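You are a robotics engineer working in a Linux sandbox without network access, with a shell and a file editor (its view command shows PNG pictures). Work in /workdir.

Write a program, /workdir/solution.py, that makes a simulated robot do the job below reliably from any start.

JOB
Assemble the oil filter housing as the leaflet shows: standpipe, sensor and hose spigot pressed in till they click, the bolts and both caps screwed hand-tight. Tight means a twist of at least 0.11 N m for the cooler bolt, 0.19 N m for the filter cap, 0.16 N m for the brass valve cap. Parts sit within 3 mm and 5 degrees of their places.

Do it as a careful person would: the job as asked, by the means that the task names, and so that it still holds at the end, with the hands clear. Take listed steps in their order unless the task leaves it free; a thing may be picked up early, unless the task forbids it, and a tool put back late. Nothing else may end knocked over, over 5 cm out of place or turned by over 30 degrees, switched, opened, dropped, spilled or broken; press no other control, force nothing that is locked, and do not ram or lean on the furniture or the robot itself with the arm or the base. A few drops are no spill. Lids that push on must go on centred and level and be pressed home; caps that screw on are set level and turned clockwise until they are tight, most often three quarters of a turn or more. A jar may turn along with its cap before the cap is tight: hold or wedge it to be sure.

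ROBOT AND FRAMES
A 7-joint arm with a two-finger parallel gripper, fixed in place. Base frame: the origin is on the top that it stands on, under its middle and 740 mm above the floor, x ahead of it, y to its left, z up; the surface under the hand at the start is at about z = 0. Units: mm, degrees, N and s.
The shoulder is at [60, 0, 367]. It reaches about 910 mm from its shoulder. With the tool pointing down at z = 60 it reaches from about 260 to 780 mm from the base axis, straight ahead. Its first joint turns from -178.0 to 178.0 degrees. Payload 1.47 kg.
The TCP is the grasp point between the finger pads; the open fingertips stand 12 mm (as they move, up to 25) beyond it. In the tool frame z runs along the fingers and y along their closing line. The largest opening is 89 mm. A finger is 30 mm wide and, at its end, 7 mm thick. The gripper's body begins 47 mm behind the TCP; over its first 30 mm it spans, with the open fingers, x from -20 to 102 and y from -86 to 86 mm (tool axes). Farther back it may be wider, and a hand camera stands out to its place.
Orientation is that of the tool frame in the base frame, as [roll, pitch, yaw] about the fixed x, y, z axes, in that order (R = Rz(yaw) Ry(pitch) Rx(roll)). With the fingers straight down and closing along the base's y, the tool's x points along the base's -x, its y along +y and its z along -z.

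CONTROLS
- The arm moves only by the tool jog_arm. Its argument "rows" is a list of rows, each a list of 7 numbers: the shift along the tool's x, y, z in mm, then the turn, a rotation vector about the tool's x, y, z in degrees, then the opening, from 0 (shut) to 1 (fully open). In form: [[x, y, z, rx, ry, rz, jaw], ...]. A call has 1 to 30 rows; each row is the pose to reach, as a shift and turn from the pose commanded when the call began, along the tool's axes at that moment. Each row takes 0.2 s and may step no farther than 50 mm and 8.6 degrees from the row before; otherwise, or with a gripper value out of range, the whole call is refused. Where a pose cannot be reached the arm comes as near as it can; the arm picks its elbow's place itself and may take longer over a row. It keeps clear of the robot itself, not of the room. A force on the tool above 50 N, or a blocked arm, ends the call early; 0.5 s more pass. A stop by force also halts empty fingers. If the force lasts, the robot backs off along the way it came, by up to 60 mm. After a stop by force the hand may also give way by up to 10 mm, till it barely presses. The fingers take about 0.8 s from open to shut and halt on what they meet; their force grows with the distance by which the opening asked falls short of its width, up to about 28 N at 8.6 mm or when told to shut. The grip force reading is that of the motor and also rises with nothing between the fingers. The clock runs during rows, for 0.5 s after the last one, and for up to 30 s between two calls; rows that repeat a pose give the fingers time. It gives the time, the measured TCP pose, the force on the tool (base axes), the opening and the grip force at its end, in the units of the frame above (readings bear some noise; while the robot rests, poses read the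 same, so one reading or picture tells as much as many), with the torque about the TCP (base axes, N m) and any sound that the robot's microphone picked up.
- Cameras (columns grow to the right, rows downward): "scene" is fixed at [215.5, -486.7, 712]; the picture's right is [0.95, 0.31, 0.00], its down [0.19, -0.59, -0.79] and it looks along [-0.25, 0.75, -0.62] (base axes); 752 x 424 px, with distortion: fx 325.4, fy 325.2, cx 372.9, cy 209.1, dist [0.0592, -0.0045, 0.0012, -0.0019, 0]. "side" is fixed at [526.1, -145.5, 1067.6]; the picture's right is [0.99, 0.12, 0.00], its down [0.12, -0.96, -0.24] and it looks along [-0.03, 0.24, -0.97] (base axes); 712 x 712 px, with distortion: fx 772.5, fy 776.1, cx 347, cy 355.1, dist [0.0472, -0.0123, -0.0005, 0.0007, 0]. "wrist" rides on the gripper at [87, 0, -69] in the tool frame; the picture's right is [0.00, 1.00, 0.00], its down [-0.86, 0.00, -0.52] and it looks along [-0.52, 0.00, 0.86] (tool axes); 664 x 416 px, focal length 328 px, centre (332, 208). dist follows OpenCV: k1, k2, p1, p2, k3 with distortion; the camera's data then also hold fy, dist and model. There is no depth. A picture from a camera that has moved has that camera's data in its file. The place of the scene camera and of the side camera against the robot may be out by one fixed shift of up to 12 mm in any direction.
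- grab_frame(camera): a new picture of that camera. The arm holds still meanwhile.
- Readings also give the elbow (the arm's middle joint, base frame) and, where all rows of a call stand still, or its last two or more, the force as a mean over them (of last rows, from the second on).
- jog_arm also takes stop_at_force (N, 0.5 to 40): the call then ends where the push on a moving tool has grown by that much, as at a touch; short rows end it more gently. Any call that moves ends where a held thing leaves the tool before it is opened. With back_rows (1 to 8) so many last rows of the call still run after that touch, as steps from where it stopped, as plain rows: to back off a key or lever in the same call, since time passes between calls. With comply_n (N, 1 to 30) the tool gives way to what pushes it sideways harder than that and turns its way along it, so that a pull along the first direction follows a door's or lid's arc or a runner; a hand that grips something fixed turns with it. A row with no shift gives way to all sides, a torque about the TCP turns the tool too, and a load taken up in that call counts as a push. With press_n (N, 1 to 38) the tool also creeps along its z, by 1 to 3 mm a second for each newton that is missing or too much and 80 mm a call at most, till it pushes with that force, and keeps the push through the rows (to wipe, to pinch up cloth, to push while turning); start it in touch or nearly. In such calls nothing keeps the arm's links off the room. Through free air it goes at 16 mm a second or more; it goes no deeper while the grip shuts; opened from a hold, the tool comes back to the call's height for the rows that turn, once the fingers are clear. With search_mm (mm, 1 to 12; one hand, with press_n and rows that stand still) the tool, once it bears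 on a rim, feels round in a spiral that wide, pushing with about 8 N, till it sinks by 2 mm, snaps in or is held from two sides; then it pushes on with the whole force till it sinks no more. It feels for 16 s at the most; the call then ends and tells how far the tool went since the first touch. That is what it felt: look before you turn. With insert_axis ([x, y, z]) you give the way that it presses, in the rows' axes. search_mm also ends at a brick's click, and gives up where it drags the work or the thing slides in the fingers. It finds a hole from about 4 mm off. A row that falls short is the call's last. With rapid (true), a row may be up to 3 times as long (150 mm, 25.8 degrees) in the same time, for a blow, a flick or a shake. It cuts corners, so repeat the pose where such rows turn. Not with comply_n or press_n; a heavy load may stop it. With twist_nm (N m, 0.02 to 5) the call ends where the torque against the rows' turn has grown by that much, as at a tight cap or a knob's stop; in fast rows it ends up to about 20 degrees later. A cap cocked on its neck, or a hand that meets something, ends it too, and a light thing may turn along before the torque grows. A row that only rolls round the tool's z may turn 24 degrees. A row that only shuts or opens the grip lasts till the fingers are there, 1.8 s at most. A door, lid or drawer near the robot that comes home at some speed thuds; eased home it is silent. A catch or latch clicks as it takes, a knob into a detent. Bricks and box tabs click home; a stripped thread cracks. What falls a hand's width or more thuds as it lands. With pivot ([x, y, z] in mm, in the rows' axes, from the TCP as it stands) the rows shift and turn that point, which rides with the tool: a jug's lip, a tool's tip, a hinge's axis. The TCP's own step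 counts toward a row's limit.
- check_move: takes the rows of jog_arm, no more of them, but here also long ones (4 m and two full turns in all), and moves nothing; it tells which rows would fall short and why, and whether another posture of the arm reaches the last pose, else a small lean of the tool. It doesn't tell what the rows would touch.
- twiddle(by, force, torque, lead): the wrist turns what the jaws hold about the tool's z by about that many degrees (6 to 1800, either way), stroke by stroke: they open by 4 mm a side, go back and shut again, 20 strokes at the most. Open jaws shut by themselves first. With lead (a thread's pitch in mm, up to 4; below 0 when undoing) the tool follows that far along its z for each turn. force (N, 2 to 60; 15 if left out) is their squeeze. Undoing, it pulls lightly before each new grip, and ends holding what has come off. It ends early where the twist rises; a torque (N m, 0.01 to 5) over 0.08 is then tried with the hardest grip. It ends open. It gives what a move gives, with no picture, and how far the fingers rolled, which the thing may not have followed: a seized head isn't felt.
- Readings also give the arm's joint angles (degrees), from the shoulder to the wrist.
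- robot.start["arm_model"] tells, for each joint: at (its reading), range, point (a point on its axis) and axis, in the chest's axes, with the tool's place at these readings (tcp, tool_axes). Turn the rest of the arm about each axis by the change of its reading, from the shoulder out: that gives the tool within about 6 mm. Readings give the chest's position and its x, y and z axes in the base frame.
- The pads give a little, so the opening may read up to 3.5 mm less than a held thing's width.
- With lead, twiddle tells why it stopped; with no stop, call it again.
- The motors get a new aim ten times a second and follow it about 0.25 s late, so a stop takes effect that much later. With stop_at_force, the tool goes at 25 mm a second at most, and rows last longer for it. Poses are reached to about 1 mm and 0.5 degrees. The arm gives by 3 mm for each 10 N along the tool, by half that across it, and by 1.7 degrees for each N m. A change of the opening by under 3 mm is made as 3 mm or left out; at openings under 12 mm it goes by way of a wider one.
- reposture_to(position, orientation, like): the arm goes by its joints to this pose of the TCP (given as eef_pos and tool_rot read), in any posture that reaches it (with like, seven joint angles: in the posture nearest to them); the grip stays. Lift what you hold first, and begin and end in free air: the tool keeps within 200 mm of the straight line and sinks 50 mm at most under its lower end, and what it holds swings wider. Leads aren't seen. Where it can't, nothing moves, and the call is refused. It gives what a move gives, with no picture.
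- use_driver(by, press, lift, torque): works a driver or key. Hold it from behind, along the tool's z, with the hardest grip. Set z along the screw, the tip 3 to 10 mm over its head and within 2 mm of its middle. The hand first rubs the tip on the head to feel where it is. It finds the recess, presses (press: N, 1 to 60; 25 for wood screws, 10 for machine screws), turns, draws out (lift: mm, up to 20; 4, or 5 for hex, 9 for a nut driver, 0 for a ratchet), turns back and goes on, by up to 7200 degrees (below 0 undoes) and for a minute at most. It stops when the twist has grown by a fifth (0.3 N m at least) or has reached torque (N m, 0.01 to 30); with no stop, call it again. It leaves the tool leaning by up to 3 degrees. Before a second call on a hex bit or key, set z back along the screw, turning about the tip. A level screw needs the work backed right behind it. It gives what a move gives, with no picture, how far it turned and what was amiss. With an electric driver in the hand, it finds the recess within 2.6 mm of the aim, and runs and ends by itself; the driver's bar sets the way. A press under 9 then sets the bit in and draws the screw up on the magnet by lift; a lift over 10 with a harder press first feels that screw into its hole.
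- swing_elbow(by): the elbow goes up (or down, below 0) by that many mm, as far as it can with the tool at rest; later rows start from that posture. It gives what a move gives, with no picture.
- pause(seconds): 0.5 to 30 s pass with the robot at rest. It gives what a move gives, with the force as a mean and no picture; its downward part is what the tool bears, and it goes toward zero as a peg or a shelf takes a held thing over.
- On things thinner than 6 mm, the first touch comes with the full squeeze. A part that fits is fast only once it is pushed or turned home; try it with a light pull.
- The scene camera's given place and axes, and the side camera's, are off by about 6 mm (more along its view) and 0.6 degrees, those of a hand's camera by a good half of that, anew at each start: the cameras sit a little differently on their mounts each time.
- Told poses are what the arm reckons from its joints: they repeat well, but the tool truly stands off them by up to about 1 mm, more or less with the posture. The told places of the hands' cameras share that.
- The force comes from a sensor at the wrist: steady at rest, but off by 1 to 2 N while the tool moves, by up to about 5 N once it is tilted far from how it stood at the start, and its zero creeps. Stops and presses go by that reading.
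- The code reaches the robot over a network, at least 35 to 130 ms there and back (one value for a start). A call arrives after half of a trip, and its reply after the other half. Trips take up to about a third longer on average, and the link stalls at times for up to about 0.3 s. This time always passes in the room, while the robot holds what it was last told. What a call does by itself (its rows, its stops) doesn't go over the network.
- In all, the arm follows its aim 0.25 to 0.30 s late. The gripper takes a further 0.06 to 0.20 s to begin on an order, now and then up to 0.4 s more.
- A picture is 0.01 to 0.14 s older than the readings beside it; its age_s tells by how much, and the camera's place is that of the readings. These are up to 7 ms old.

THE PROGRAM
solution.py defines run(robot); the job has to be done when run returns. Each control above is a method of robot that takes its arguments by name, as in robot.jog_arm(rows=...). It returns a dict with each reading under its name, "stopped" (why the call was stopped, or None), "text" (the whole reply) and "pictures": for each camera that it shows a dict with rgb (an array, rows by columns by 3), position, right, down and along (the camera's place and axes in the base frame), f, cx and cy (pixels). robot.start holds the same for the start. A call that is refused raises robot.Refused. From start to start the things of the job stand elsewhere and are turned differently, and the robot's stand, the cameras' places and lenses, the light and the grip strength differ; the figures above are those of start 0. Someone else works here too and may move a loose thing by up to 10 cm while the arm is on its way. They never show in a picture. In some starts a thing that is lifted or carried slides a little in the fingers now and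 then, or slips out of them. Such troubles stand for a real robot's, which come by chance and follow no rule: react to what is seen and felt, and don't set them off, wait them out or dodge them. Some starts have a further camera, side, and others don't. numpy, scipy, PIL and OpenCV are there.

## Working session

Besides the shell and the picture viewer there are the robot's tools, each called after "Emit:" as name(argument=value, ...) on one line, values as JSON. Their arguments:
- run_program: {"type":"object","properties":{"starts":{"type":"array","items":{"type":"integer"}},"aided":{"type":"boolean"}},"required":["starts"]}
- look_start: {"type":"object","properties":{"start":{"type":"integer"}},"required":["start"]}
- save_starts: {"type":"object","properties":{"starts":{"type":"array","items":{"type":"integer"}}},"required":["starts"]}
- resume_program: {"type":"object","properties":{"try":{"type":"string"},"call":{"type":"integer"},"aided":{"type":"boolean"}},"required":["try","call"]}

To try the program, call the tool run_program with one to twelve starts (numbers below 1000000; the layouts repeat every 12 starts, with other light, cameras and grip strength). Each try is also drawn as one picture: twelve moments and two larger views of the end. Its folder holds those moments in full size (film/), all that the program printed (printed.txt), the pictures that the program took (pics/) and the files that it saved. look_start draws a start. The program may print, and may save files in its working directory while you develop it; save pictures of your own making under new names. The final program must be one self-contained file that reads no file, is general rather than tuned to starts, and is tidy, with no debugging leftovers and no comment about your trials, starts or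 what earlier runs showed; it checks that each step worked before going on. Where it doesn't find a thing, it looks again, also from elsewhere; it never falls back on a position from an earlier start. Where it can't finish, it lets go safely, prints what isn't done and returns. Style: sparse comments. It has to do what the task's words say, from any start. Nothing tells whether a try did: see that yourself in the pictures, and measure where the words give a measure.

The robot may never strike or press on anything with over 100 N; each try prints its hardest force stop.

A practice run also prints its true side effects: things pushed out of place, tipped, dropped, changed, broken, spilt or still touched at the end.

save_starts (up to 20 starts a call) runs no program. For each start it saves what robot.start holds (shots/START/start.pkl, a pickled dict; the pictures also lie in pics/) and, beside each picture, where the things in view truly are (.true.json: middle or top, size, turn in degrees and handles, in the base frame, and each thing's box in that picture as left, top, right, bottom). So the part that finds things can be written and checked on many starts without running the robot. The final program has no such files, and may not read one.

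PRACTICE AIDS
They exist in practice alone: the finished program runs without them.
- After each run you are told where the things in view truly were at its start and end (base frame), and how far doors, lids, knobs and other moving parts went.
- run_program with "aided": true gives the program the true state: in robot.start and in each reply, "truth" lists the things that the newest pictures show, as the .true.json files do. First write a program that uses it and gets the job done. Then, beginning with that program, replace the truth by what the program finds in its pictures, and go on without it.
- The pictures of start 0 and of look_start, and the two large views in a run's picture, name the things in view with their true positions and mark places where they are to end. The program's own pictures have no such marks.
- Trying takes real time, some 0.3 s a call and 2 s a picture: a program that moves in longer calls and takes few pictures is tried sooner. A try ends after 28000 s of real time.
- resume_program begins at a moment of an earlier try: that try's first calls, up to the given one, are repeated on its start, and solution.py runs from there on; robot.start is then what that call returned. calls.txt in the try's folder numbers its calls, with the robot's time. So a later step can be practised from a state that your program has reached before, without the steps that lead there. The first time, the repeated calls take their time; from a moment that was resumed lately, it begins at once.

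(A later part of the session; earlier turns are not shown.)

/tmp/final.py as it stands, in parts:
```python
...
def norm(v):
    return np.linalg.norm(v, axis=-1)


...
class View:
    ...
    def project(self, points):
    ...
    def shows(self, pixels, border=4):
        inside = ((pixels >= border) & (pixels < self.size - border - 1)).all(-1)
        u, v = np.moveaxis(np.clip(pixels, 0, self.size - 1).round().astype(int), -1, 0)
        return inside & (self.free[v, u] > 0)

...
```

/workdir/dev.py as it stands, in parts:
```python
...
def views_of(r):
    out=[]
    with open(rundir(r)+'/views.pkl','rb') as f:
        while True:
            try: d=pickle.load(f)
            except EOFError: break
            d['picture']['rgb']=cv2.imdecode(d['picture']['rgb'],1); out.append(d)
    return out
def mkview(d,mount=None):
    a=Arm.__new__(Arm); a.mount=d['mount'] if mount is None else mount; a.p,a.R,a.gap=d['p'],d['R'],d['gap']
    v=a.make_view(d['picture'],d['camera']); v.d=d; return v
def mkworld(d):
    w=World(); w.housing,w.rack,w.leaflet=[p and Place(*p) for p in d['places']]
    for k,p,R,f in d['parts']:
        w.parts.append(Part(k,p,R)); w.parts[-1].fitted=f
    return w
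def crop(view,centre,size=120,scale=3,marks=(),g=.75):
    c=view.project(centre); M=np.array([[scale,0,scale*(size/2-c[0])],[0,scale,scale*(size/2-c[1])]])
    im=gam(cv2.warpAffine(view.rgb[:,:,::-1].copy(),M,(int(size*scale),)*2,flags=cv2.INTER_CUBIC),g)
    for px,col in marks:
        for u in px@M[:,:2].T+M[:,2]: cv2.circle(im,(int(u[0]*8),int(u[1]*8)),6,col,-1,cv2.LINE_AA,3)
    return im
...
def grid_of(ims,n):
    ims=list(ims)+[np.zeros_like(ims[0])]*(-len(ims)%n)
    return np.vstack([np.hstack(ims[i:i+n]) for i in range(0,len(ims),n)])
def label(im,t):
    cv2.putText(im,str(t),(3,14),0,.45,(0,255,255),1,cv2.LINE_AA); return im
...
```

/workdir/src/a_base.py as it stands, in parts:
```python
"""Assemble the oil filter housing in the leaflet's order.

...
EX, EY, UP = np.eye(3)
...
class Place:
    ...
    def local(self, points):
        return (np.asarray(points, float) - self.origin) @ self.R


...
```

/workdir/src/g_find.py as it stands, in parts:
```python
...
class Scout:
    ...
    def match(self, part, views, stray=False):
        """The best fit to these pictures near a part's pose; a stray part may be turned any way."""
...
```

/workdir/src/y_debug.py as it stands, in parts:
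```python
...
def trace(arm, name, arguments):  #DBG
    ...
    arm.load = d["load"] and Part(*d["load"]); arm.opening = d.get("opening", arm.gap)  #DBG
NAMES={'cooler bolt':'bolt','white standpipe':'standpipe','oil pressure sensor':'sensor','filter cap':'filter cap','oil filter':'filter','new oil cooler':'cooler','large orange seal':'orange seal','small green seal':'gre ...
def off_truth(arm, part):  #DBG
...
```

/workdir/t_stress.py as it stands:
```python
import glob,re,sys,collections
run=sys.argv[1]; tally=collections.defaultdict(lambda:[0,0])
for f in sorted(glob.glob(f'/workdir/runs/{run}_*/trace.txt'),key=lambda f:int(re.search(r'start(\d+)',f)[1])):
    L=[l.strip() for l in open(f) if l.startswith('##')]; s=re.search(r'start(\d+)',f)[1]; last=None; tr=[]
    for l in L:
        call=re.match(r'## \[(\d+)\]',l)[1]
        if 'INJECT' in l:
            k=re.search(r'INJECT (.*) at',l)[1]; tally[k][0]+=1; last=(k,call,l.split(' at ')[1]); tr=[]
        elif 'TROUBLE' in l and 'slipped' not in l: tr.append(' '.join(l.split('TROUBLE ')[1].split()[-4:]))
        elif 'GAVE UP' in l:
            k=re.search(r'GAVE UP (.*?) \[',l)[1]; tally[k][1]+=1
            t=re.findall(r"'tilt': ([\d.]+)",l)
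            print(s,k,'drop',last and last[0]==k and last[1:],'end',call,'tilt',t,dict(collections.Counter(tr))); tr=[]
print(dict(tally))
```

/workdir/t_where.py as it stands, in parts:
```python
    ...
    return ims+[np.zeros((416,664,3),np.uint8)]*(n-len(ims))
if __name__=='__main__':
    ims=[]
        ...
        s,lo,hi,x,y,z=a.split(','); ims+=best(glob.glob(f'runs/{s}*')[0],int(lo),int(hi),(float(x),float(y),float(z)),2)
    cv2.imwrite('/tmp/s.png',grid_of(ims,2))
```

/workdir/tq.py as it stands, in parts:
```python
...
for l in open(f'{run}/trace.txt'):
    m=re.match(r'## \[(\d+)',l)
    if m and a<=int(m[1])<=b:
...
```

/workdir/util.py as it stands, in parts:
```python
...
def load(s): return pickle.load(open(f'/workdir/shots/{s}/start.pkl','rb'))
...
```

```bash
cd /workdir && python3 t_stress.py 032 | cut -c1-200; for s in 96 97 101 103 106; do echo "== $s"; grep '^## ' runs/032_start$s/trace.txt | awk '/INJECT filter cap/{f=1} f' | grep -v "seat filter" | sed 's/  */ /g' | cut -c4-170 | (head -22; echo ...; tail -1); done
```

```text
96 standpipe drop ('1149', '[-219.  -18.  173.] lean 124') end 1417 tilt ['95'] {'no standpipe was found': 2}
96 spring drop ('1493', '[207.  25. 106.] lean 13') end 1679 tilt ['0'] {'the part sits askew': 6, 'seen where it was': 1, 'close on the part': 1}
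96 brass cap drop ('1695', '[106.  10. 146.] lean 4') end 1817 tilt ['44'] {'did not screw down': 2, 'seen where it was': 1, 'on the way down': 5}
96 filter drop ('1833', '[-156.   54.  153.] lean 1') end 1971 tilt ['180'] {'did not go home': 8}
96 filter cap drop False end 2159 tilt ['95'] {'did not screw down': 2, 'close on the part': 7}
97 sensor drop ('939', '[-48. -38. 135.] lean 32') end 1059 tilt ['96'] {'did not go home': 8}
97 standpipe drop ('1243', '[ -46. -149.  107.] lean 97') end 1524 tilt ['95'] {'no standpipe was found': 2}
97 filter drop ('1763', '[-194.   53.  165.] lean 2') end 1896 tilt ['0'] {'did not go home': 8}
97 filter cap drop ('1920', '[-290.  157.  178.] lean 61') end 2059 tilt ['95'] {'did not screw down': 2, 'close on the part': 6}
98 sensor drop ('880', '[-19. -52. 128.] lean 9') end 997 tilt ['109'] {'did not go home': 8}
98 spigot drop ('1040', '[  84. -105.  101.] lean 52') end 1316 tilt [] {'go into its seat': 8}
98 standpipe drop False end 1556 tilt ['95'] {'no standpipe was found': 2}
98 filter drop ('1807', '[-244.   86.  145.] lean 0') end 1975 tilt ['0'] {'go into its seat': 1, 'seen where it was': 2, 'on the way down': 2, 'close on the part': 1, 'did not go home': 2}
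99 standpipe drop ('1685', '[244. 107. 107.] lean 85') end 2006 tilt ['95'] {'no standpipe was found': 2}
99 filter drop ('2368', '[-140.   11.  164.] lean 0') end 2643 tilt ['58'] {'no filter was found': 2}
99 filter cap drop ('2664', '[-374.  111.  114.] lean 100') end 2968 tilt ['95'] {'go into its seat': 8}
100 cooler drop ('418', '[-140.  113.  113.] lean 3') end 666 tilt ['0'] {'no cooler was found': 2}
100 piston drop ('1021', '[-15. -35. 109.] lean 0') end 1673 tilt ['90'] {'stand in its seat': 4, 'close on the part': 2, 'no piston was found': 1, 'on the way down': 1}
100 brass cap drop ('1689', '[  9. -23. 123.] lean 6') end 2073 tilt ['91'] {'seen where it was': 2, 'did not screw down': 2, 'close on the part': 1, 'brass cap was found': 2}
101 brass cap drop ('1553', '[-53. -40. 126.] lean 0') end 1779 tilt ['91'] {'close on the part': 8}
101 filter cap drop ('1905', '[-494.  187.  170.] lean 94') end 2032 tilt ['95'] {'did not screw down': 8}
102 piston drop ('1292', '[ 36. -14. 132.] lean 2') end 1693 tilt ['0'] {'stand in its seat': 4, 'close on the part': 2, 'no piston was found': 2}
102 filter drop ('1821', '[-179.   12.  176.] lean 0') end 2117 tilt ['90'] {"of the hand's reach": 2, 'no filter was found': 2}
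103 sensor drop ('849', '[  -4. -151.   96.] lean 71') end 968 tilt ['96'] {'did not go home': 8}
103 piston drop ('1193', '[-60. -55. 111.] lean 1') end 1504 tilt ['91'] {'stand in its seat': 2, 'close on the part': 6}
103 filter cap drop ('1927', '[-152.   16.  186.] lean 19') end 2267 tilt ['144'] {'did not screw down': 8}
104 cooler drop ('362', '[ 142. -391.  150.] lean 6') end 841 tilt ['0'] {'no cooler was found': 2}
105 standpipe drop ('1193', '[-131.   -5.  136.] lean 5') end 1470 tilt ['54'] {'no standpipe was found': 2}
105 piston drop ('1488', '[ 38. -11. 137.] lean 0') end 1692 tilt ['90'] {'stand in its seat': 4, 'close on the part': 2, 'seen where it was': 1, 'on the way down': 1}
105 filter drop ('1858', '[ -75. -100.  139.] lean 0') end 2145 tilt ['180'] {'go into its seat': 8}
105 filter cap drop ('2184', '[-194.   50.  149.] lean 81') end 2621 tilt ['95'] {'on the way down': 3, 'filter cap was found': 2}
106 cooler drop ('318', '[-34.  31. 114.] lean 0') end 686 tilt ['141'] {'close on the part': 2, 'no cooler was found': 2}
106 filter drop False end 1894 tilt ['0'] {'on the way down': 4, 'no filter was found': 2}
106 filter cap drop ('1920', '[-155.    8.  171.] lean 10') end 2117 tilt ['147'] {'did not screw down': 2, 'close on the part': 6}
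107 standpipe drop ('1733', '[-143.    0.  135.] lean 2') end 2003 tilt ['56'] {'no standpipe was found': 2}
107 spring drop ('2058', '[-17. -50. 125.] lean 0') end 2401 tilt ['90'] {"of the hand's reach": 2, 'no spring was found': 2}
107 filter drop ('2702', '[-151.    2.  163.] lean 0') end 2930 tilt ['180'] {'go into its seat': 7}
107 filter cap drop ('2946', '[-297.   80.  177.] lean 66') end 3311 tilt ['90'] {'go into its seat': 1, 'filter cap was found': 2}
{'orange seal': [12, 0], 'green seal': [12, 0], 'cooler': [30, 3], 'bolt': [18, 0], 'sensor': [12, 3], 'spigot': [12, 1], 'standpipe': [11, 6], 'piston': [12, 4], 'spring': [8, 2], 'brass cap': [12, 3
== 96
...
== 97
[1920] INJECT filter cap at [-290. 157. 178.] lean 61
[1920] TROUBLE filter cap the filter cap slipped out of the fingers
[1938] found filter cap 0.7 2 [ 287.03 -211.09 113. ] <truth [418.0, 25.1, -82.0] tilt 95>
[1945] screw grip 0.0 [ 0.6 1.9 -0.4] arc 360 [-49.6 -13. 7.2 160.9 3. 32.2 -15. ]
[1949] TROUBLE filter cap the part did not screw down
[1953] inspected filter cap 0.57 [-0.23 0.22 0. ] rise 90 <truth [419.5, 23.5, -82.0] tilt 95>
[1959] screw grip 0.0 [ 0.2 1.8 -0.7] arc 360 [-36.2 -13. -7.2 161. -3.4 32.1 -20.3]
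[1963] TROUBLE filter cap the part did not screw down
[1967] inspected filter cap 0.57 [-0.28 0.46 0. ] rise 90 <truth [419.5, 23.2, -82.0] tilt 95>
[1971] confirm filter cap 0.51 [ 0.42 0.5 -0. ] 0.0
[1975] shut 46.8 of 58.5 27.8 [ 0.3 2.3 -0.3] at [-0.67 0.09 -0.3 ]
[1979] TROUBLE filter cap the fingers did not close on the part
[1983] inspected filter cap 0.56 [-0.49 -0.37 -0. ] rise 90 <truth [419.7, 24.1, -82.0] tilt 95>
[1987] confirm filter cap 0.53 [-1.23 -0.2 0. ] 0.0
[1991] shut 46.8 of 58.5 27.6 [ 0.3 2.1 -0.4] at [-0.17 -0.12 0.6 ]
[1995] TROUBLE filter cap the fingers did not close on the part
[2000] inspected filter cap 0.56 [-0.31 -0.07 -0. ] rise 90 <truth [419.5, 23.8, -82.0] tilt 95>
[2004] confirm filter cap 0.56 [ 3.37 -0.92 0. ] 0.0
[2008] shut 46.8 of 58.5 27.1 [ 0.4 1.9 -0.3] at [-0.36 -0.22 -0.5 ]
[2012] TROUBLE filter cap the fingers did not close on the part
[2016] inspected filter cap 0.56 [-0.6 -0.1 -0. ] rise 90 <truth [419.8, 23.8, -82.0] tilt 95>
[2020] confirm filter cap 0.54 [-4.73 -0.93 -0. ] 0.0
...
== 101
[1905] INJECT filter cap at [-494. 187. 170.] lean 94
[1905] TROUBLE filter cap the filter cap slipped out of the fingers
[1923] found filter cap 0.7 1 [211.83 285.76 113. ] <truth [-577.8, -25.8, -82.0] tilt 95>
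[1930] screw grip 0.0 [-0.2 0. -0.4] arc 360 [ 63.2 -10.1 -1. 158.2 -0.6 31.9 -27.5]
[1934] TROUBLE filter cap the part did not screw down
[1938] inspected filter cap 0.62 [ 0.08 0.22 -0. ] rise 90 <truth [-576.2, -25.1, -82.0] tilt 95>
[1944] screw grip 0.0 [-0.1 0. -0.4] arc 360 [ 59.4 -10.3 2.9 158.4 1.4 31.9 -18.9]
[1948] TROUBLE filter cap the part did not screw down
[1952] inspected filter cap 0.63 [-0.16 0.15 -0. ] rise 90 <truth [-576.0, -25.1, -82.0] tilt 95>
[1958] screw grip 0.0 [-0.5 0.2 -0.4] arc 360 [ 59. -10.3 3.5 158.5 0.9 31.7 -18.2]
[1962] TROUBLE filter cap the part did not screw down
[1966] inspected filter cap 0.62 [-0.19 -0.1 -0. ] rise 90 <truth [-575.9, -24.8, -82.0] tilt 95>
[1972] screw grip 0.0 [-0.3 0.1 -0.1] arc 360 [ 58.4 -10.3 3.9 158.3 1.8 32. -19.2]
[1976] TROUBLE filter cap the part did not screw down
[1980] inspected filter cap 0.63 [ 0.27 0.08 -0. ] rise 90 <truth [-576.4, -25.0, -82.0] tilt 95>
[1986] screw grip 0.0 [-0.2 0.2 -0.4] arc 360 [ 58.6 -10.1 3.8 158.2 1.2 32.2 -18.5]
[1990] TROUBLE filter cap the part did not screw down
[1994] inspected filter cap 0.62 [ 0.02 0.42 -0. ] rise 90 <truth [-576.1, -25.3, -82.0] tilt 95>
[2000] screw grip 0.0 [-0.4 0.2 -0.3] arc 360 [ 58.7 -10.2 3.5 158.4 1.7 31.8 -19.1]
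[2004] TROUBLE filter cap the part did not screw down
[2008] inspected filter cap 0.62 [-0. 0.08 -0. ] rise 90 <truth [-576.1, -25.0, -82.0] tilt 95>
[2014] screw grip 0.0 [-0.3 0.3 -0.4] arc 360 [ 58. -10.3 4.5 158.3 1.5 32. -18.7]
...
== 103
[1927] INJECT filter cap at [-152. 16. 186.] lean 19
[1927] TROUBLE filter cap the filter cap slipped out of the fingers
[1955] found filter cap 0.76 2 [261.93 186.81 113. ] <truth [78.1, -40.8, -12.0] tilt 144>
[1962] screw grip 0.0 [-0.4 0.8 0.3] arc 360 [ 40.8 -20.7 2.5 167.7 1.3 33.2 -17.7]
[1966] TROUBLE filter cap the part did not screw down
[1970] inspected filter cap 0.57 [ 2.85 5.71 -0. ] rise 90 <truth [77.2, -45.0, -12.0] tilt 144>
[1991] found filter cap 0.73 2 [262.34 185.74 113. ] <truth [77.7, -39.7, -12.0] tilt 144>
[1997] screw grip 0.0 [-0.1 0.4 0.4] arc 360 [ 48.1 -21. -6.3 167.9 -3.9 32.9 -24.5]
[2001] TROUBLE filter cap the part did not screw down
[2005] inspected filter cap 0.62 [1.94 5.79 0. ] rise 90 <truth [78.1, -45.1, -12.0] tilt 144>
[2060] tumbled 0.38 0.41 26 tilt 154 <truth [-53.0, -115.8, 62.3] tilt 144>
[2060] examined filter cap 0.69 0.38 [393.02 260.91 40. ]
[2124] found filter cap 0.72 2 [262.29 185.21 113. ] <truth [77.7, -39.2, -12.0] tilt 144>
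[2130] screw grip 0.0 [-0.5 0.6 0.2] arc 360 [ 47.7 -21. -5.7 167.8 -4.2 33.1 -24.1]
[2134] TROUBLE filter cap the part did not screw down
[2138] inspected filter cap 0.59 [ 0.05 -0.13 -0. ] rise 90 <truth [80.0, -39.2, -12.0] tilt 144>
[2144] screw grip 0.0 [0. 0.6 0.1] arc 360 [ 48.1 -20.8 -6.4 167.7 -3.8 33.2 -24.7]
[2148] TROUBLE filter cap the part did not screw down
[2152] inspected filter cap 0.62 [1.84 6. 0. ] rise 90 <truth [78.2, -45.3, -12.0] tilt 144>
[2173] found filter cap 0.71 2 [262.6 185.73 113. ] <truth [77.4, -39.7, -12.0] tilt 144>
[2179] screw grip 0.0 [-0.1 0.9 0.4] arc 360 [ 48. -20.9 -6.2 167.7 -3.7 33.2 -24.7]
[2183] TROUBLE filter cap the part did not screw down
...
== 106
[1920] INJECT filter cap at [-155. 8. 171.] lean 10
[1920] TROUBLE filter cap the filter cap slipped out of the fingers
[1934] tumbled 0.53 0.62 47 tilt 133 <truth [19.3, 6.7, 0.6] tilt 146>
[1934] examined filter cap 0.66 0.62 [212.74 355.32 53.41]
[1938] tumbled 0.71 0.84 23 tilt 157 <truth [-2.0, -1.9, 8.7] tilt 146>
[1938] examined filter cap 0.64 0.84 [233.96 363.88 45.29]
[1938] found filter cap 0.84 2 [233.96 363.88 45.29] <truth [-2.0, -1.9, 8.7] tilt 146>
[1947] tumbled 0.77 0.83 10 tilt 147 <truth [0.5, 1.6, 0.7] tilt 146>
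[1947] inspected filter cap 0.83 [-2.5 -3.46 7.97] rise -57 <truth [0.5, 1.6, 0.7] tilt 146>
[1947] DRAG filter cap [-14.52 26.25 0. ] 0.1
[1951] confirm filter cap 0.86 [0.43 0.9 0.01] 1.1
[1962] tumbled 0.55 0.65 153 tilt 153 <truth [-13.9, -17.7, 2.7] tilt 147>
[1962] examined filter cap 0.81 0.65 [245.95 379.72 50.3 ]
[1966] tumbled 0.55 0.76 153 tilt 153 <truth [4.3, -10.6, 0.2] tilt 147>
[1966] examined filter cap 0.58 0.76 [227.72 372.63 52.78]
[1970] tumbled 0.62 0.74 24 tilt 156 <truth [4.3, -16.4, 6.9] tilt 147>
[1970] examined filter cap 0.6 0.74 [227.72 378.37 46.08]
[1987] tumbled 0.55 0.6 27 tilt 27 <truth [-184.9, -47.8, 32.2] tilt 147>
[1987] examined filter cap 0.77 0.55 [419.34 413.7 40. ]
[1997] found filter cap 0.71 3 [108.28 283.91 113. ] <truth [123.7, 78.1, -60.0] tilt 147>
[2003] screw grip 0.0 [-2.7 -0.1 0.4] arc 360 [ 76. -17.1 4.6 164.6 2.5 32.6 -21.9]
[2007] TROUBLE filter cap the part did not screw down
...
```

```bash
cd /workdir && cat src/h_plan.py
```

```text
# ---------------------------------------------------------------- choosing grips

# The stretch of each part's axis that may be gripped, and its width there.
GRIPPED = {
    "orange seal": (0, 14, 21), "green seal": (0, 14, 17), "cooler": (14, 47, 57), "bolt": (20, 30, 14),
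    "sensor": (24, 42, 17.6), "spigot": (17, 48, 18), "standpipe": (15, 75, 20.2), "piston": (0, 20, 14),
    "spring": (0, 19, 13), "brass cap": (11, 44, 26), "filter": (0, 72, 47), "filter cap": (15, 63, 58.5),
}
PAD = (15.5, 40.0)

# Angles between the fingers and a part's axis.
LEANS_LYING = (48, 55, 62, 69, 76, 83, 90, 94, 98)
LEANS_UPRIGHT = (0, 12, -12, 24, -24, 35, -35, 45, -45, 58)


class Grip:
    """A way to hold a part: its pose in the tool's frame, and how wide the fingers stand."""

    def __init__(self, held, width, cost=0.0):
        self.held, self.width, self.cost = held, width, cost

    def tool_poses(self, part, spins):
        R = part.R @ about(UP, np.asarray(spins, float)) @ self.held.R.T
        return part.pos - R @ self.held.pos, R

    def widened(self, by):
        return min(OPEN, self.width + by)

    def reach_down(self):
        """The lowest height along the part's axis to which the fingertips reach."""
        corners = np.array([(x, 0, tip_of(self.width)) for x in (-PAD[0], PAD[0])])
        return float(((corners - self.held.pos) @ self.held.axis).min())


def grips(part, floor, lowest, leans, lengthwise=False, most=7):
    """Grips across a part's axis whose fingertips stay above the floor and above that height on the part."""
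    low, high, width = GRIPPED[part.kind]
    width = 2 * COOLER_BLOCK[0] if lengthwise else width
    tip, out = tip_of(width), []
    heights = np.linspace(low, high, int(high - low) + 1)
    step = 0.5 if part.kind == "bolt" else 1.5 if high - low < 35 else 3
    profile = PROFILES.get(part.kind, [])
    wider = [(s, b) for (s0, r0), (s1, r1) in zip(profile, profile[1:]) if min(r0, r1) > width / 2 + 1
             for s in np.linspace(s0, s1, 4)
             for b in np.linspace(-1, 1, 9) * np.sqrt(min(r0, r1) ** 2 - width ** 2 / 4)]
    wider = np.array(wider or [(1e3, 0)])
    for lean in leans:
        R = turn(EY * (180 - lean))
        along, across = R[[0, 2], 2], R[[0, 2], 0]
        s, b = (a.ravel() for a in np.meshgrid(np.arange(low - 14, high + 16, step),
                                               np.arange(-30, 30.1, 1 if width < 30 else 3)))
        foot = (0, tip) - s[:, None] * along - b[:, None] * across

        def inside(points, margin):
            x, z = np.moveaxis(foot[:, None] + points[:, :1] * along + points[:, 1:] * across, -1, 0)
            return (np.abs(x) < PAD[0] + margin) & (z < tip + margin) & (z > tip - PAD[1] - margin)

        touch = inside(np.column_stack([heights, 0 * heights]), -1.5)
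        length = touch.sum(1)
        centre = touch @ heights / np.maximum(length, 1)
        edge = np.array([PAD[0], -PAD[0]])
        corner_s, corner_b = s[:, None] + edge * along[0], b[:, None] + edge * across[0]
        side = np.sign(across[1] + 1e-9) * np.sqrt(max(0.0, 1 - part.axis[2] ** 2))
        over = (part.pos[2] + corner_s * part.axis[2] - corner_b * side).min(1) - floor
        x, z = (foot + centre[:, None] * along).T
        cost = (2.5 * np.maximum(0, 1 - length / min(18, high - low))
                + 4 * np.maximum(0, 1 - (tip - z) / min(12, width / 2))
                + np.abs(x) / 40 + np.abs(centre - part.length / 2) / 60 + np.maximum(0, 2.2 - over) * 0.4
                + np.maximum(0, lowest[1] - corner_s.min(1)) * 0.12)
        good = (length >= 7) & (over > 1.0) & (corner_s.min(1) > lowest[0]) & ~inside(wider, 1.3).any(1)
        taken = []
        for i in np.flatnonzero(good)[np.argsort(cost[good])]:
            if all(norm(foot[i] - foot[j]) > max(3.5, (high - low) / 7) for j in taken):
                held = Part(part.kind, (foot[i, 0], 0, foot[i, 1]), R @ turn(UP * 90 * lengthwise))
                if min((s.distance(BODY_BALLS[:, :3]) - BODY_BALLS[:, 3]).min() for s in held.solids()) > 3:
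                    out.append(Grip(held, width, cost[i] + lengthwise))
                taken.append(i)
                if len(taken) == most:
                    break
    return out


def pinches(part, rng, count, daring):
    """Random tool poses at which the pads close on a round part's sides or ends: p, R, width and cost."""
    profile = np.array(PROFILES[part.kind])
    heights = np.arange(0.5, part.length, 1.0)
    radii = np.interp(heights, *profile.T)
    ends = (rng.random(count) < 0.3) & part.lying & (part.length < OPEN - 4)
    skew, tilt, roll, x, y = rng.uniform(-1, 1, (5, count)) * np.array([(22, 48, 28, 16, 5)]).T * daring
    if part.lying:
        yaw = yaw_of(part.axis) + 90 * ends + 180 * rng.integers(2, size=count)
    else:
        yaw = rng.uniform(0, 360, count)
    R = about(UP, yaw + skew) @ turn(EY * 180) @ about(EY, tilt) @ about(EX, roll)
    station = np.where(ends, part.length / 2, rng.uniform(0, part.length, count))
    depth = 2 + rng.random(count) ** 2 * part.radius
    origin = part.pos + part.axis * station[:, None] - (R @ np.column_stack([x, y, -depth])[..., None])[..., 0]
    line = (part.pos + part.axis * heights[:, None] - origin[:, None]) @ R
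    outside = np.hypot(np.maximum(np.abs(line[..., 0]) - PAD[0], 0), np.maximum(line[..., 2], 0))
    covered = (np.abs(line[..., 0]) < PAD[0] - 1) & (line[..., 2] < -1.9)
    radius = (radii * covered).max(1)
    touch = covered & (radii > radius[:, None] - 1.3)
    bulge = np.sqrt(np.maximum(0, radii ** 2 - np.maximum(outside - 1, 0) ** 2)) * (outside < 12)
    sides = touch.any(1) & (bulge.max(1) < radius + 1.3)
    good = np.where(ends, covered[:, 0] & covered[:, -1], sides)
    width = np.where(ends, np.ceil(part.length + part.radius * np.abs(np.radians(skew)) + 0.5), 2 * np.round(radius))
    reach = np.where(ends, 0, np.abs(touch @ heights / np.maximum(touch.sum(1), 1) - part.length / 2))
    cost = (np.abs(tilt) / 50 + np.abs(roll) / 15 + np.abs(skew) / 10 + np.abs(y) / 6 + 5 / depth + reach / 30
            + np.where(ends, 0.6 + (x / 12) ** 2, 3 / np.maximum(touch.sum(1), 2)))
    good &= width < OPEN - 2
    tips = np.array([tip_of(w) for w in width[good]])
    return origin[good] - R[good, :, 2] * tips[:, None], R[good], width[good], cost[good]


def pose_costs(p, R, solids):
    """What it costs the arm to reach each pose; infinite where it cannot."""
    out = np.full(len(p), np.inf)
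    for i in range(0, len(p), 200):
        q, cost = postures(p[i:i + 200], R[i:i + 200], 12.0)
        rows, best = np.arange(len(q))[:, None], np.argsort(cost, 1)[:, :10:2]
        q, cost = q[rows, best], cost[rows, best]
        some = np.isfinite(cost)
        if some.any():
            room = arm_clearance(q[some], solids)
            cost[some] += np.where(room > 3, (30 - room) / 15, np.inf)
        out[i:i + 200] = cost.min(1)
    return out


def cheapest(cost, count):
    """The indices of the lowest finite costs."""
    return np.argsort(cost)[:min(count, np.isfinite(cost).sum())]


def tightness(room, least):
    return np.where(room > least, 1.5 / (np.maximum(room, least) + 0.3), np.inf)


def opening_costs(p, R, width, solids, own=()):
    """How tight it is for the open hand at each pose, and the opening to come in with."""
    cost, openings = np.full(len(p), np.inf), np.zeros(len(p))
    for extra, penalty in ((16, 0.0), (8, 0.8)) + ((24, 0.2), (5, 1.5)) * bool(own):
        opening = min(OPEN, width + extra)
        tried = tightness(hand_clearance(p, R, hand_balls(opening), solids), 0.7) + penalty
        if own:
            balls = finger_balls(opening)
            points = balls[:, :3] @ np.swapaxes(R, 1, 2) + p[:, None]
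            tried += tightness(np.min([s.distance(points) - balls[:, 3] for s in own], (0, 2)), 0.8)
        openings, cost = np.where(tried < cost, opening, openings), np.minimum(tried, cost)
    return cost, openings


class Move:
    """A straight way in: the tool's orientation, its points from high to deep, and the posture at the first."""

    def __init__(self, grip, R, points, q, opening=None, cost=0.0):
        self.grip, self.R, self.points, self.q, self.opening, self.cost = grip, R, points, q, opening, cost


def cost_of(move):
    return np.inf if move is None else move.cost


class Planner:
    """Chooses grips and ways for the hand."""

    def __init__(self, arm, world):
        self.arm, self.world = arm, world

    def supposing(self, gone, added=()):
        return Planner(self.arm, self.world.changed(gone, added))

    def way_in(self, p, R, gap, held, solids, rise=0.0, straight=8.0):
        """Points from over the clutter down to a pose, and the posture to begin in, or None.

        The last stretch is straight down. The way is free both with the held part and with that part left at its end.
        """
        hand, empty = hand_balls(gap, held), hand_balls(gap)
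        lowest = p[2] + (hand[:, :3] @ R[2] - hand[:, 3]).min()
        height = max(HEADROOM + 8 - lowest, rise + 12, 45)
        inward = unit((SHOULDER - p) * (1, 1, 0))
        ways = [UP, unit(UP - R[:, 2]), UP + inward * 0.5, UP - inward * 0.5, unit(UP * 0.4 - R[:, 2]), UP - inward]
        left = [] if held is None else held.moved(p + R @ held.pos, R @ held.R).solids()
        for way in ways:
            turning = p + UP * straight
            points = np.array([turning + way * (height - straight) / max(way[2], 0.55), turning, p])
            points = np.vstack([points[0], (points[0] + turning) / 2, points[1:]])
            dense = np.vstack([np.linspace(a, b, 8) for a, b in zip(points, points[1:])])
            room = hand_clearance(dense, R[None], empty, solids + left)
            laden = hand_clearance(dense[:16 if rise else None], R[None], hand, solids)
            if room.min() < min(room[-1] - 0.3, 2.5) or laden.min() < min(laden[-1] - 0.3, 2.0) or laden[0] < 5:
                continue
            found = line_posture(points, R, solids, self.arm.q)
            if found is not None:
                return points, found[0][0]
        return None

    def depth(self, grip, seat):
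        """How far short of its seat a part has to be let go for the fingers to stay above the rim."""
        return max(0.0, seat.rim + 1.2 - seat.part.pos[2] - grip.reach_down())

    def placings(self, grip, seat, solids, spins):
        p, R = grip.tool_poses(seat.part, spins)
        p = p + UP * self.depth(grip, seat)
        room = np.minimum(*(hand_clearance(p, R, hand_balls(gap), solids) for gap in (grip.width, grip.widened(8))))
        return p, R, tightness(room, 0.6)

    def place(self, grip, seat, without=()):
        """The way to bring a part held in that grip to its seat, or None."""
        solids = self.world.solids(without)
        p, R, cost = self.placings(grip, seat, solids, np.arange(0, 360, 7.5 if seat.round else 180))
        some = np.isfinite(cost)
        cost[some] += pose_costs(p[some], R[some], solids)
        for i in cheapest(cost, 10):
            rise = max(0.0, seat.mouth - seat.part.pos[2] - self.depth(grip, seat))
            lowest = (p[i] + R[i] @ grip.held.pos)[2]
            way = self.way_in(p[i], R[i], grip.widened(8), grip.held, solids, max(rise, HEADROOM - lowest), rise + 8)
            if way is not None:
                return Move(grip, R[i], *way)
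        return None

    def access(self, kind, seat):
        """What it costs to bring a part that lies in the open to a seat; infinite if that cannot be done."""
        part = resting(kind, np.zeros(3), 0, frame(heading(0, LYING[kind]), UP), 0)
        free, solids = seat.rim + 1.2 - seat.part.pos[2], self.world.solids()
        best = np.inf
        for grip in grips(part, 0, (free - seat.least, free), (76, 83, 90), most=2):
            p, R, cost = self.placings(grip, seat, solids, np.arange(0, 360, 15))
            some = np.isfinite(cost)
            if some.any():
                best = min(best, grip.cost + (cost[some] + pose_costs(p[some], R[some], solids)).min())
        return best

    def overhead(self, part, tips, gap, turning=False):
        """The way straight down over a part to that height of the fingertips, and how far the hand can roll there."""
        p = np.array([*part.pos[:2], tips + tip_of(gap)])
        solids = self.world.solids([other for other in self.world.parts if norm((other.pos - part.pos)[:2]) < 4])
        R = about(-UP, np.arange(0, 360, 10.0)) @ turn(EY * 180)
        room = hand_clearance(p, R, hand_balls(gap), solids)
        points = p + np.outer([max(60, part.pos[2] + part.length + 35 - tips), 30, 10, 0], UP)
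        options = []
        for i in np.flatnonzero(room > 0.3):
            ahead = np.roll(room, -i) > 0.3
            arc = 360 if ahead.all() else min(90, 10 * (ahead.argmin() - 1))
            if turning and arc < 30:
                continue
            found = line_posture(points, R[i], solids, self.arm.q, lambda q: turning * ((q[:, 6] + 20) / 60) ** 2)
            if found is not None:
                cost = found[1] + 3 / room[i] + turning * 300 / max(arc, 1)
                options.append((Move(None, R[i], points, found[0][0], gap, cost), arc))
        if not options:
            raise Failed(f"the hand cannot get over the {part.kind}")
        return min(options, key=lambda o: o[0].cost)

    def pick(self, part, seat, plumb=False):
        """The way to take a part so that it can then be brought to its seat, or None."""
        solids, lying = self.world.solids([part]), part.lying
        if lying:
            part.R = frame(part.axis, UP)
        floor = self.world.floor(part.pos + part.axis * np.mean(GRIPPED[part.kind][:2]))
        free = seat.rim + 1.2 - seat.part.pos[2]
        leans = LEANS_LYING if lying else (0,) if plumb else LEANS_UPRIGHT
        around = np.arange(0, 360, 15 if seat.round else 180)
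        spins = (0, 12, -12, 180, 192, 168) if lying else around
        choice = grips(part, floor, (free - seat.least, free), leans)
        if not seat.round:
            choice += grips(part, floor, (free - seat.least, free), leans, True)
        options, arm_costs = [], {}

        def arm_cost(key, p, R, cost):
            known = arm_costs.setdefault(key, np.full(len(p), np.nan))
            some = np.isfinite(cost) & np.isnan(known)
            known[some] = pose_costs(p[some], R[some], solids)
            return np.where(np.isfinite(cost), cost + known, np.inf)

        for grip in choice:
            lean = round(np.degrees(np.arctan2(grip.held.axis[0], -grip.held.axis[2])))
            key = (lean, grip.width) if seat.round else grip
            p, R = grip.tool_poses(part, spins)
            cost, openings = opening_costs(p, R, grip.width, solids)
            cost = arm_cost(("pick", key), p, R, cost + np.abs(R[:, 2, 1]) * 4)
            if np.isfinite(cost).any():
                there = arm_cost(("place", key), *self.placings(grip, seat, solids, around))
                cost += there.min() + grip.cost + (0 if lying else abs(lean) / 30)
                options += [(cost[i], grip, p[i], R[i], openings[i]) for i in cheapest(cost, 3)]
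        placeable = {}
        for cost, grip, p, R, opening in sorted(options, key=lambda o: o[0])[:40 if seat.round else 150]:
            way = self.way_in(p, R, opening, grip.held, solids) if placeable.get(grip, True) else None
            if way is not None and grip not in placeable:
                placeable[grip] = self.place(grip, seat, [part])
            if way is not None and placeable[grip]:
                return Move(grip, R, *way, opening, cost)
        return None

    def snatch(self, part):
        """The way to take a round part merely to move it, or None."""
        solids, options = self.world.solids([part]), []
        near = [s for s in solids if s.distance(part.middle) < 240]
        for batch in range(14):
            p, R, width, cost = pinches(part, self.arm.rng, 1500, min(1.0, 0.35 + 0.2 * batch))
            for size in np.unique(width):
                i = np.flatnonzero(width == size)
                i = i[hand_clearance(p[i], R[i], finger_balls(min(OPEN, size + 5)), near, 2.0) > 0.7]
                i = i[np.argsort(cost[i])[:150]]
                if len(i):
                    tight, openings = opening_costs(p[i], R[i], size, near, part.solids())
                    total = cost[i] + tight
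                    free = np.isfinite(total)
                    total[free] += pose_costs(p[i][free], R[i][free], solids)
                    options += [(c, size, p[j], R[j], o) for c, j, o in zip(total, i, openings) if np.isfinite(c)]
            if len(options) > 25 and min(o[0] for o in options) < 2.5 + batch / 2:
                break
        for cost, width, p, R, opening in sorted(options, key=lambda o: o[0])[:60]:
            grip = Grip(Part(part.kind, R.T @ (part.pos - p), R.T @ part.R), width)
            way = self.way_in(p, R, opening, grip.held, solids)
            if way is not None:
                return Move(grip, R, *way, opening, cost)
        return None

    def hindrance(self, part, seat):
        """What it costs to get a part to its seat, by way of a free spot if it lies."""
        if part.lying:
            return max(self.access(part.kind, seat), cost_of(self.snatch(part)))
        return cost_of(self.pick(part, seat))

    def blockers(self, part, seat):
        """The loose parts that keep the hand from a part or from its seat."""
        def gap(other):
            return min(2 * norm(other.middle - part.middle), norm(other.middle - seat.part.pos) if barred else np.inf)

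        barred = not part.lying or self.access(part.kind, seat) > 10
        near = [p for p in self.world.parts
                if not (p.fitted or p is part or p.kind in (*RACK_SEATS, "cooler")) and gap(p) < 330]
        if not near or self.hindrance(part, seat) < 10 or self.supposing(near).hindrance(part, seat) > 8:
            return []
        for other in sorted(near, key=gap, reverse=True):
            rest = [p for p in near if p is not other]
            if self.supposing(rest).hindrance(part, seat) < 8:
                near = rest
        return near

    def free_spots(self, part, count=4):
        """Clear places on the bench within easy reach, best first."""
        world = self.world
        spots = world.housing.at(level_grid((-330, -235), (401, 150), 24, 12).reshape(-1, 3))
        room = np.min([s.distance(spots) for s in world.solids([part])], 0) - part.length / 2
        cost = (((norm((spots - SHOULDER)[:, :2]) - 430) / 170) ** 2 + 70 / np.maximum(room, 1)
                + norm(spots - world.housing.origin) / 500)
        taken = []
        for i in np.argsort(cost)[:(room > 35).sum()]:
            if room[i] > 35 and all(norm(spots[i] - t) > 90 for t in taken):
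                taken.append(spots[i])
        return [spot * (1, 1, 0) for spot in taken[:count]]

    def lay_down(self, part, move, seats, spots=()):
        """The way to put a part down where it can be taken well for one of the seats, or None."""
        solids, best = self.world.solids([part]), (np.inf, None)
        balls = part.balls()
        sink = ((balls[:, :3] @ part.R[2]) - balls[:, 3]).min() + part.pos[2]
        for spot in spots or self.free_spots(part):
            for yaw in range(0, 360, 40):
                T = turn(UP * yaw)
                laid = part.moved(spot + T @ (part.pos - part.middle * (1, 1, 0)) - UP * sink, T @ part.R)
                R = T @ move.R
                p = laid.pos - R @ move.grip.held.pos + UP
                hand = hand_balls(move.grip.widened(16))
                p[2] += max(0.0, 1.2 - (p[2] + (hand[:, :3] @ R[2] - hand[:, 3]).min()))
                way = self.way_in(p, R, move.grip.widened(16), move.grip.held, solids)
                if way is None:
                    continue
                laid = settled(laid)
                cost = min([cost_of(self.supposing([part], [laid]).pick(laid, seat)) for seat in seats] + [99.0])
                if cost < best[0]:
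                    best = (cost, Move(move.grip, R, *way, None, cost))
            if best[0] < 7:
                break
        return best[1]

    def drag(self, part):
        """The way to press the shut fingertips on a part, and the shift that draws it into the open; or None."""
        solids, rng = self.world.solids([part]), self.arm.rng
        near = [s for s in solids if s.distance(part.middle) < 320]
        low, high, width = GRIPPED[part.kind]
        if part.lying:
            top = part.pos + part.axis * (low + high) / 2 + UP * width / 2
        else:
            top = part.middle + UP * part.length / 2
        tilt = rng.uniform(-45, 45, 1200) * (np.arange(1200) % 2)
        R = about(UP, rng.uniform(0, 360, 1200)) @ turn(EY * 180) @ about(EY, tilt)
        x = np.where(tilt == 0, rng.uniform(-11, 11, 1200), -14.5 * np.sign(R[:, 2, 0]))
        p = top - (R @ np.column_stack([x, rng.uniform(-3, 3, 1200), 0 * x + tip_of(0)])[..., None])[..., 0]
        hand = hand_balls(0.0)
        cost = tightness(hand_clearance(p, R, hand, near), 0.7) + np.abs(tilt) / 30 + np.abs(x) / 25
        some = np.flatnonzero(np.isfinite(cost))
        cost[some] += pose_costs(p[some], R[some], solids)
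        some = cheapest(cost, 60)
        for shift in self.drags(part, near)[:8]:
            for i in some:
                line = np.linspace(p[i], p[i] + shift, 9)
                if (hand_clearance(line, R[i][None], hand, near).min() > 0.7
                        and np.isfinite(pose_costs(line[-1:], R[i][None], solids)[0])):
                    way = self.way_in(p[i], R[i], 0.0, None, solids)
                    if way is not None:
                        return Move(None, R[i], *way, 0.0, cost[i]), shift
        return None

    def drags(self, part, solids):
        """Level shifts along which a part can slide, best first."""
        balls, options = part.balls(), []
        centres = balls[:, :3] @ part.R.T + part.pos + UP * 2
        walls = [s for s in solids if s.centre[2] + s.reach[2] > centres[:, 2].min()]
        here = clearance(centres, balls[:, 3], solids).min()

        def plight(shift):
            room = min([(s.distance(centres + shift) - balls[:, 3]).min() for s in walls] + [30])
            return 25 / (max(room, -2) + 5) + max(0.0, norm((part.middle + shift - SHOULDER)[:2]) - 690) / 35

        for yaw, length in itertools.product(range(0, 360, 15), (30, 50, 75)):
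            shift = heading(yaw_of(part.axis) + yaw) * length
            path = centres + np.linspace(0, 1, 12)[1:, None, None] * shift
            gain = plight(shift * 0) - plight(shift)
            if clearance(path, balls[:, 3], solids).min() > min(here, 0) - 1:
                rolling = part.lying * abs(np.sin(np.radians(yaw)))
                cost = 2 * rolling + length / 100 + 3 * (gain < 0.3) - gain
                options.append((cost + self.arm.rng.random() / 2, shift))
        return [shift for _, shift in sorted(options, key=lambda o: o[0])]
```

```bash
cd /workdir && export OMP_NUM_THREADS=1 && sed -n 60,164p src/a_base.py && cat > t_collect.py <<'E'
# keep the pictures that follow each injected drop, with the part's true place
from dev import *
import re
NAMES={'cooler bolt':'bolt','white standpipe':'standpipe','oil pressure sensor':'sensor','filter cap':'filter cap','oil filter':'filter','new oil cooler':'cooler','large orange seal':'orange seal','small green seal':'green seal','valve piston':'piston','valve spring':'spring','brass valve cap':'brass cap','hose spigot':'spigot'}
os.makedirs('v/drops',exist_ok=True)
for r in sorted(glob.glob('runs/032_*')):
    lines=[l for l in open(r+'/trace.txt') if l.startswith('##')]; ev=[]
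    for i,l in enumerate(lines):
        m=re.match(r'## \[(\d+)\] INJECT (.*) at \[(.*)\]',l)
        if m and m[2] in ('piston','standpipe','brass cap','filter cap','filter','spring','sensor'):
            end=next((int(re.match(r'## \[(\d+)',x)[1]) for x in lines[i+1:] if ' lifted ' in x or 'GAVE UP' in x or 'FITTED' in x or 'dragged' in x),int(m[1])+200)
            ev.append((m[2],int(m[1]),end,np.array(m[3].split(),float)))
    keep={e[1]:[] for e in ev}
    with open(r+'/views.pkl','rb') as f:
        while True:
            try: d=pickle.load(f)
            except EOFError: break
            for k,a,b,at in ev:
                if a<d['call']<=b and len(keep[a])<24:
                    d['true']=[t for t in d['truth'] or [] if NAMES.get(t['name'])==k]; d['at']=at; keep[a].append(d)
    for k,a,b,at in ev:
        pickle.dump(keep[a],open(f"v/drops/{k.replace(' ','_')}-{r.split('start')[1]}.pkl",'wb'))
        t=[d['true'][0] for d in keep[a] if d['true']]
        if k in ('piston','standpipe','filter cap'): print(r[-3:],k,a,b,len(keep[a]),t and (mkworld(keep[a][0]).housing.local(np.array(t[0]['centre'])).round(),t[0]['tilt']))
E
python3 t_collect.py | sort -k2,2 -s
```

```text
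def frame(z, x=None):
    """The rotation with this z axis whose x axis lies nearest to x."""
    z = unit(z)
    x = np.asarray((EX if abs(z[0]) < 0.8 else EY) if x is None else x, float)
    x = unit(x - z * (x @ z))
    return np.column_stack([x, np.cross(z, x), z])


def swing(a, b):
    """The least rotation that takes direction a to b."""
    axis = np.cross(a, b)
    return turn((unit(axis) if norm(axis) > 1e-8 else frame(a)[:, 0]) * angle(a, b))


def ring(count):
    t = np.linspace(0, 2 * np.pi, count, endpoint=False)
    return np.column_stack([np.cos(t), np.sin(t), 0 * t])


class Place:
    """An upright frame on the bench."""

    def __init__(self, origin, yaw):
        self.origin = np.array([origin[0], origin[1], origin[2] if len(origin) > 2 else 0.0], float)
        self.yaw = float(yaw)
        self.R = turn(UP * yaw)

    def at(self, points):
        return np.asarray(points, float) @ self.R.T + self.origin

    def local(self, points):
        return (np.asarray(points, float) - self.origin) @ self.R


# ---------------------------------------------------------------- pictures

# Weights of the logarithms of red, green and blue.
MIXES = {
    "light": (1 / 3, 1 / 3, 1 / 3), "dark": (-1 / 3, -1 / 3, -1 / 3), "orange": (1, -1, 0), "green": (-0.5, 1, -0.5),
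    "blue": (-1, 0, 1), "grey": (-1, 0, 1), "yellow": (0.5, 0.5, -1), "purple": (0.5, -1, 0.5),
}


class View:
    """A picture and its camera. mount is the camera's error on its bracket: shift and turn."""

    def __init__(self, picture, mount=None):
        self.rgb = np.ascontiguousarray(picture["rgb"])
        self.told = np.array(picture["position"], float)
        axes = np.array([picture["right"], picture["down"], picture["along"]], float).T
        self.told_axes = Rotation.from_matrix(axes).as_matrix()
        self.focal = np.array([picture["f"], picture.get("fy", picture["f"])], float)
        self.centre = np.array([picture["cx"], picture["cy"]], float)
        self.dist = picture.get("dist")
        self.size = np.array(self.rgb.shape[1::-1])
        self.free = np.ones(self.rgb.shape[:2], np.uint8)
        self.remount(np.zeros(6) if mount is None else mount)

    def remount(self, mount):
        self.eye = self.told + self.told_axes @ mount[:3]
        self.axes = self.told_axes @ turn(mount[3:])

    def project(self, points):
        c = (np.asarray(points, float) - self.eye) @ self.axes
        xy = c[..., :2] / np.maximum(c[..., 2:], 1.0)
        if self.dist is not None:
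            k1, k2, p1, p2 = self.dist[:4]
            xy = np.clip(xy, -2.2, 2.2)
            x, y = xy[..., 0], xy[..., 1]
            r2 = x * x + y * y
            k = 1 + k1 * r2 + k2 * r2 * r2
            xy = np.stack([x * k + 2 * p1 * x * y + p2 * (r2 + 2 * x * x),
                           y * k + 2 * p2 * x * y + p1 * (r2 + 2 * y * y)], -1)
        return xy * self.focal + self.centre

    def shows(self, pixels, border=4):
        inside = ((pixels >= border) & (pixels < self.size - border - 1)).all(-1)
        u, v = np.moveaxis(np.clip(pixels, 0, self.size - 1).round().astype(int), -1, 0)
        return inside & (self.free[v, u] > 0)

    @functools.lru_cache(maxsize=6)
    def channels(self):
        return cv2.split(np.log(blur(self.rgb.astype(np.float32), 0.6) + 12))

    def map(self, name):
        """A one-channel version of the picture in which a certain look is high."""
        return sum(np.float32(w) * c for w, c in zip(MIXES[name], self.channels()))

    def flatten(self, image, grid):
        """Resample an image at a grid of points in the room; also tell which of them it shows."""
        pixels = self.project(grid).astype(np.float32)
        out = cv2.remap(image, pixels[..., 0], pixels[..., 1], cv2.INTER_LINEAR, borderMode=cv2.BORDER_REPLICATE)
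        return out, self.shows(pixels)


def level_grid(low, high, step, z):
    x, y = np.meshgrid(np.arange(low[0], high[0], step), np.arange(low[1], high[1], step))
    return np.stack([x, y, np.full_like(x, z, dtype=float)], -1).astype(float)


def blur(image, sigma):
    return cv2.GaussianBlur(image, (0, 0), sigma)
100 filter cap 2263 2442 24 (array([  -5., -170.,   31.]), 95)
101 filter cap 1905 2032 20 (array([-721.,  -25.,   31.]), 95)
102 filter cap 2137 2164 7 (array([-719.,  295.,   31.]), 95)
103 filter cap 1927 2267 24 (array([-162.,    8.,  145.]), 29)
104 filter cap 1804 1862 8 (array([-160.,  -21.,  143.]), 37)
105 filter cap 2184 2287 24 (array([  -2., -209.,   31.]), 95)
106 filter cap 1920 2117 24 (array([-23.,  78.,  54.]), 146)
107 filter cap 2946 3013 20 (array([-321.,  370.,   31.]), 95)
t97 filter cap 1920 2059 24 (array([-170.,  419.,   31.]), 95)
t98 filter cap 1994 2015 5 (array([-347.,  161.,   31.]), 95)
t99 filter cap 2664 2693 7 (array([-369.,  143.,   31.]), 95)
100 piston 1021 1673 24 (array([-42., -58.,  51.]), 90)
101 piston 1392 1418 7 (array([167.,  28.,  33.]), 90)
102 piston 1292 1693 24 (array([ 36., -14., 105.]), 0)
103 piston 1193 1442 24 (array([-66., -55.,  45.]), 91)
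104 piston 1152 1188 11 (array([111.,  40.,   7.]), 90)
105 piston 1488 1692 24 (array([ 65., -10.,  62.]), 90)
106 piston 972 999 7 (array([117.,  81.,   7.]), 90)
107 piston 2020 2041 3 (array([  4., -58.,  51.]), 90)
t96 piston 1435 1477 6 (array([-683., -325., -733.]), 90)
t97 piston 1541 1561 5 (array([139.,  74.,  40.]), 0)
t98 piston 1571 1596 7 (array([126.,   3.,  14.]), 0)
t99 piston 2021 2049 8 (array([183.,  12.,  33.]), 90)
100 standpipe 901 921 5 (array([-103., -187.,   13.]), 95)
101 standpipe 1302 1344 13 (array([ -13., -287.,   13.]), 95)
102 standpipe 1224 1246 5 (array([  42., -181.,   13.]), 95)
103 standpipe 1119 1145 6 (array([-130., -161.,   13.]), 95)
104 standpipe 1084 1106 5 (array([ 188., -204.,   13.]), 95)
105 standpipe 1193 1470 24 (array([-155.,    4.,   74.]), 54)
106 standpipe 873 900 8 (array([-96., -12.,  57.]), 95)
107 standpipe 1733 2003 24 (array([-154.,   -5.,   74.]), 56)
t96 standpipe 1149 1417 24 (array([-254.,  -20.,   13.]), 95)
t97 standpipe 1243 1524 24 (array([-265., -175.,   13.]), 95)
t99 standpipe 1685 2006 24 (array([ 12., 303.,  16.]), 95)
```

```bash
cd /workdir && export OMP_NUM_THREADS=1 && cat > t_drops.py <<'E'
from dev import *
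def drop(name):
    D=pickle.load(open(f'v/drops/{name}.pkl','rb'))
    for d in D: d['picture']['rgb']=cv2.imdecode(d['picture']['rgb'],1)
    return [d for d in D if d['camera']=='wrist']
def true_of(D):
    t=[d['true'][0] for d in D if d['true']]
    return (np.array(t[0]['centre'],float),t[0]['tilt']) if t else (None,None)
def names(kind): return sorted(os.path.basename(f)[:-4] for f in glob.glob(f"v/drops/{kind.replace(' ','_')}-*"))
if __name__=='__main__':
    ims=[]
    for n in (names(sys.argv[1]) if len(sys.argv)<4 else [sys.argv[1].replace(' ','_')+'-'+s for s in sys.argv[3:]]):
        D=drop(n); c,tilt=true_of(D)
        if c is None or c[2]<-50: continue
        V=[mkview(d) for d in D]; V=[v for v in V if v.shows(v.project(c),10)]
        V=(V[:2]+sorted(V[2:],key=lambda v:norm(v.eye-c))[:2])
        size=int(sys.argv[2])
        ims+=[label(crop(v,c,size,165/size*(2 if len(sys.argv)>3 else 1)),f"{n.split('-')[1]} {v.d['call']}") for v in V]+[np.zeros((165*(2 if len(sys.argv)>3 else 1),)*2+(3,),np.uint8)]*(4-len(V))
    cv2.imwrite('/tmp/s.png',grid_of(ims,8 if len(sys.argv)<4 else 4))
E
python3 t_drops.py piston 66
```

```text
(no output)
```

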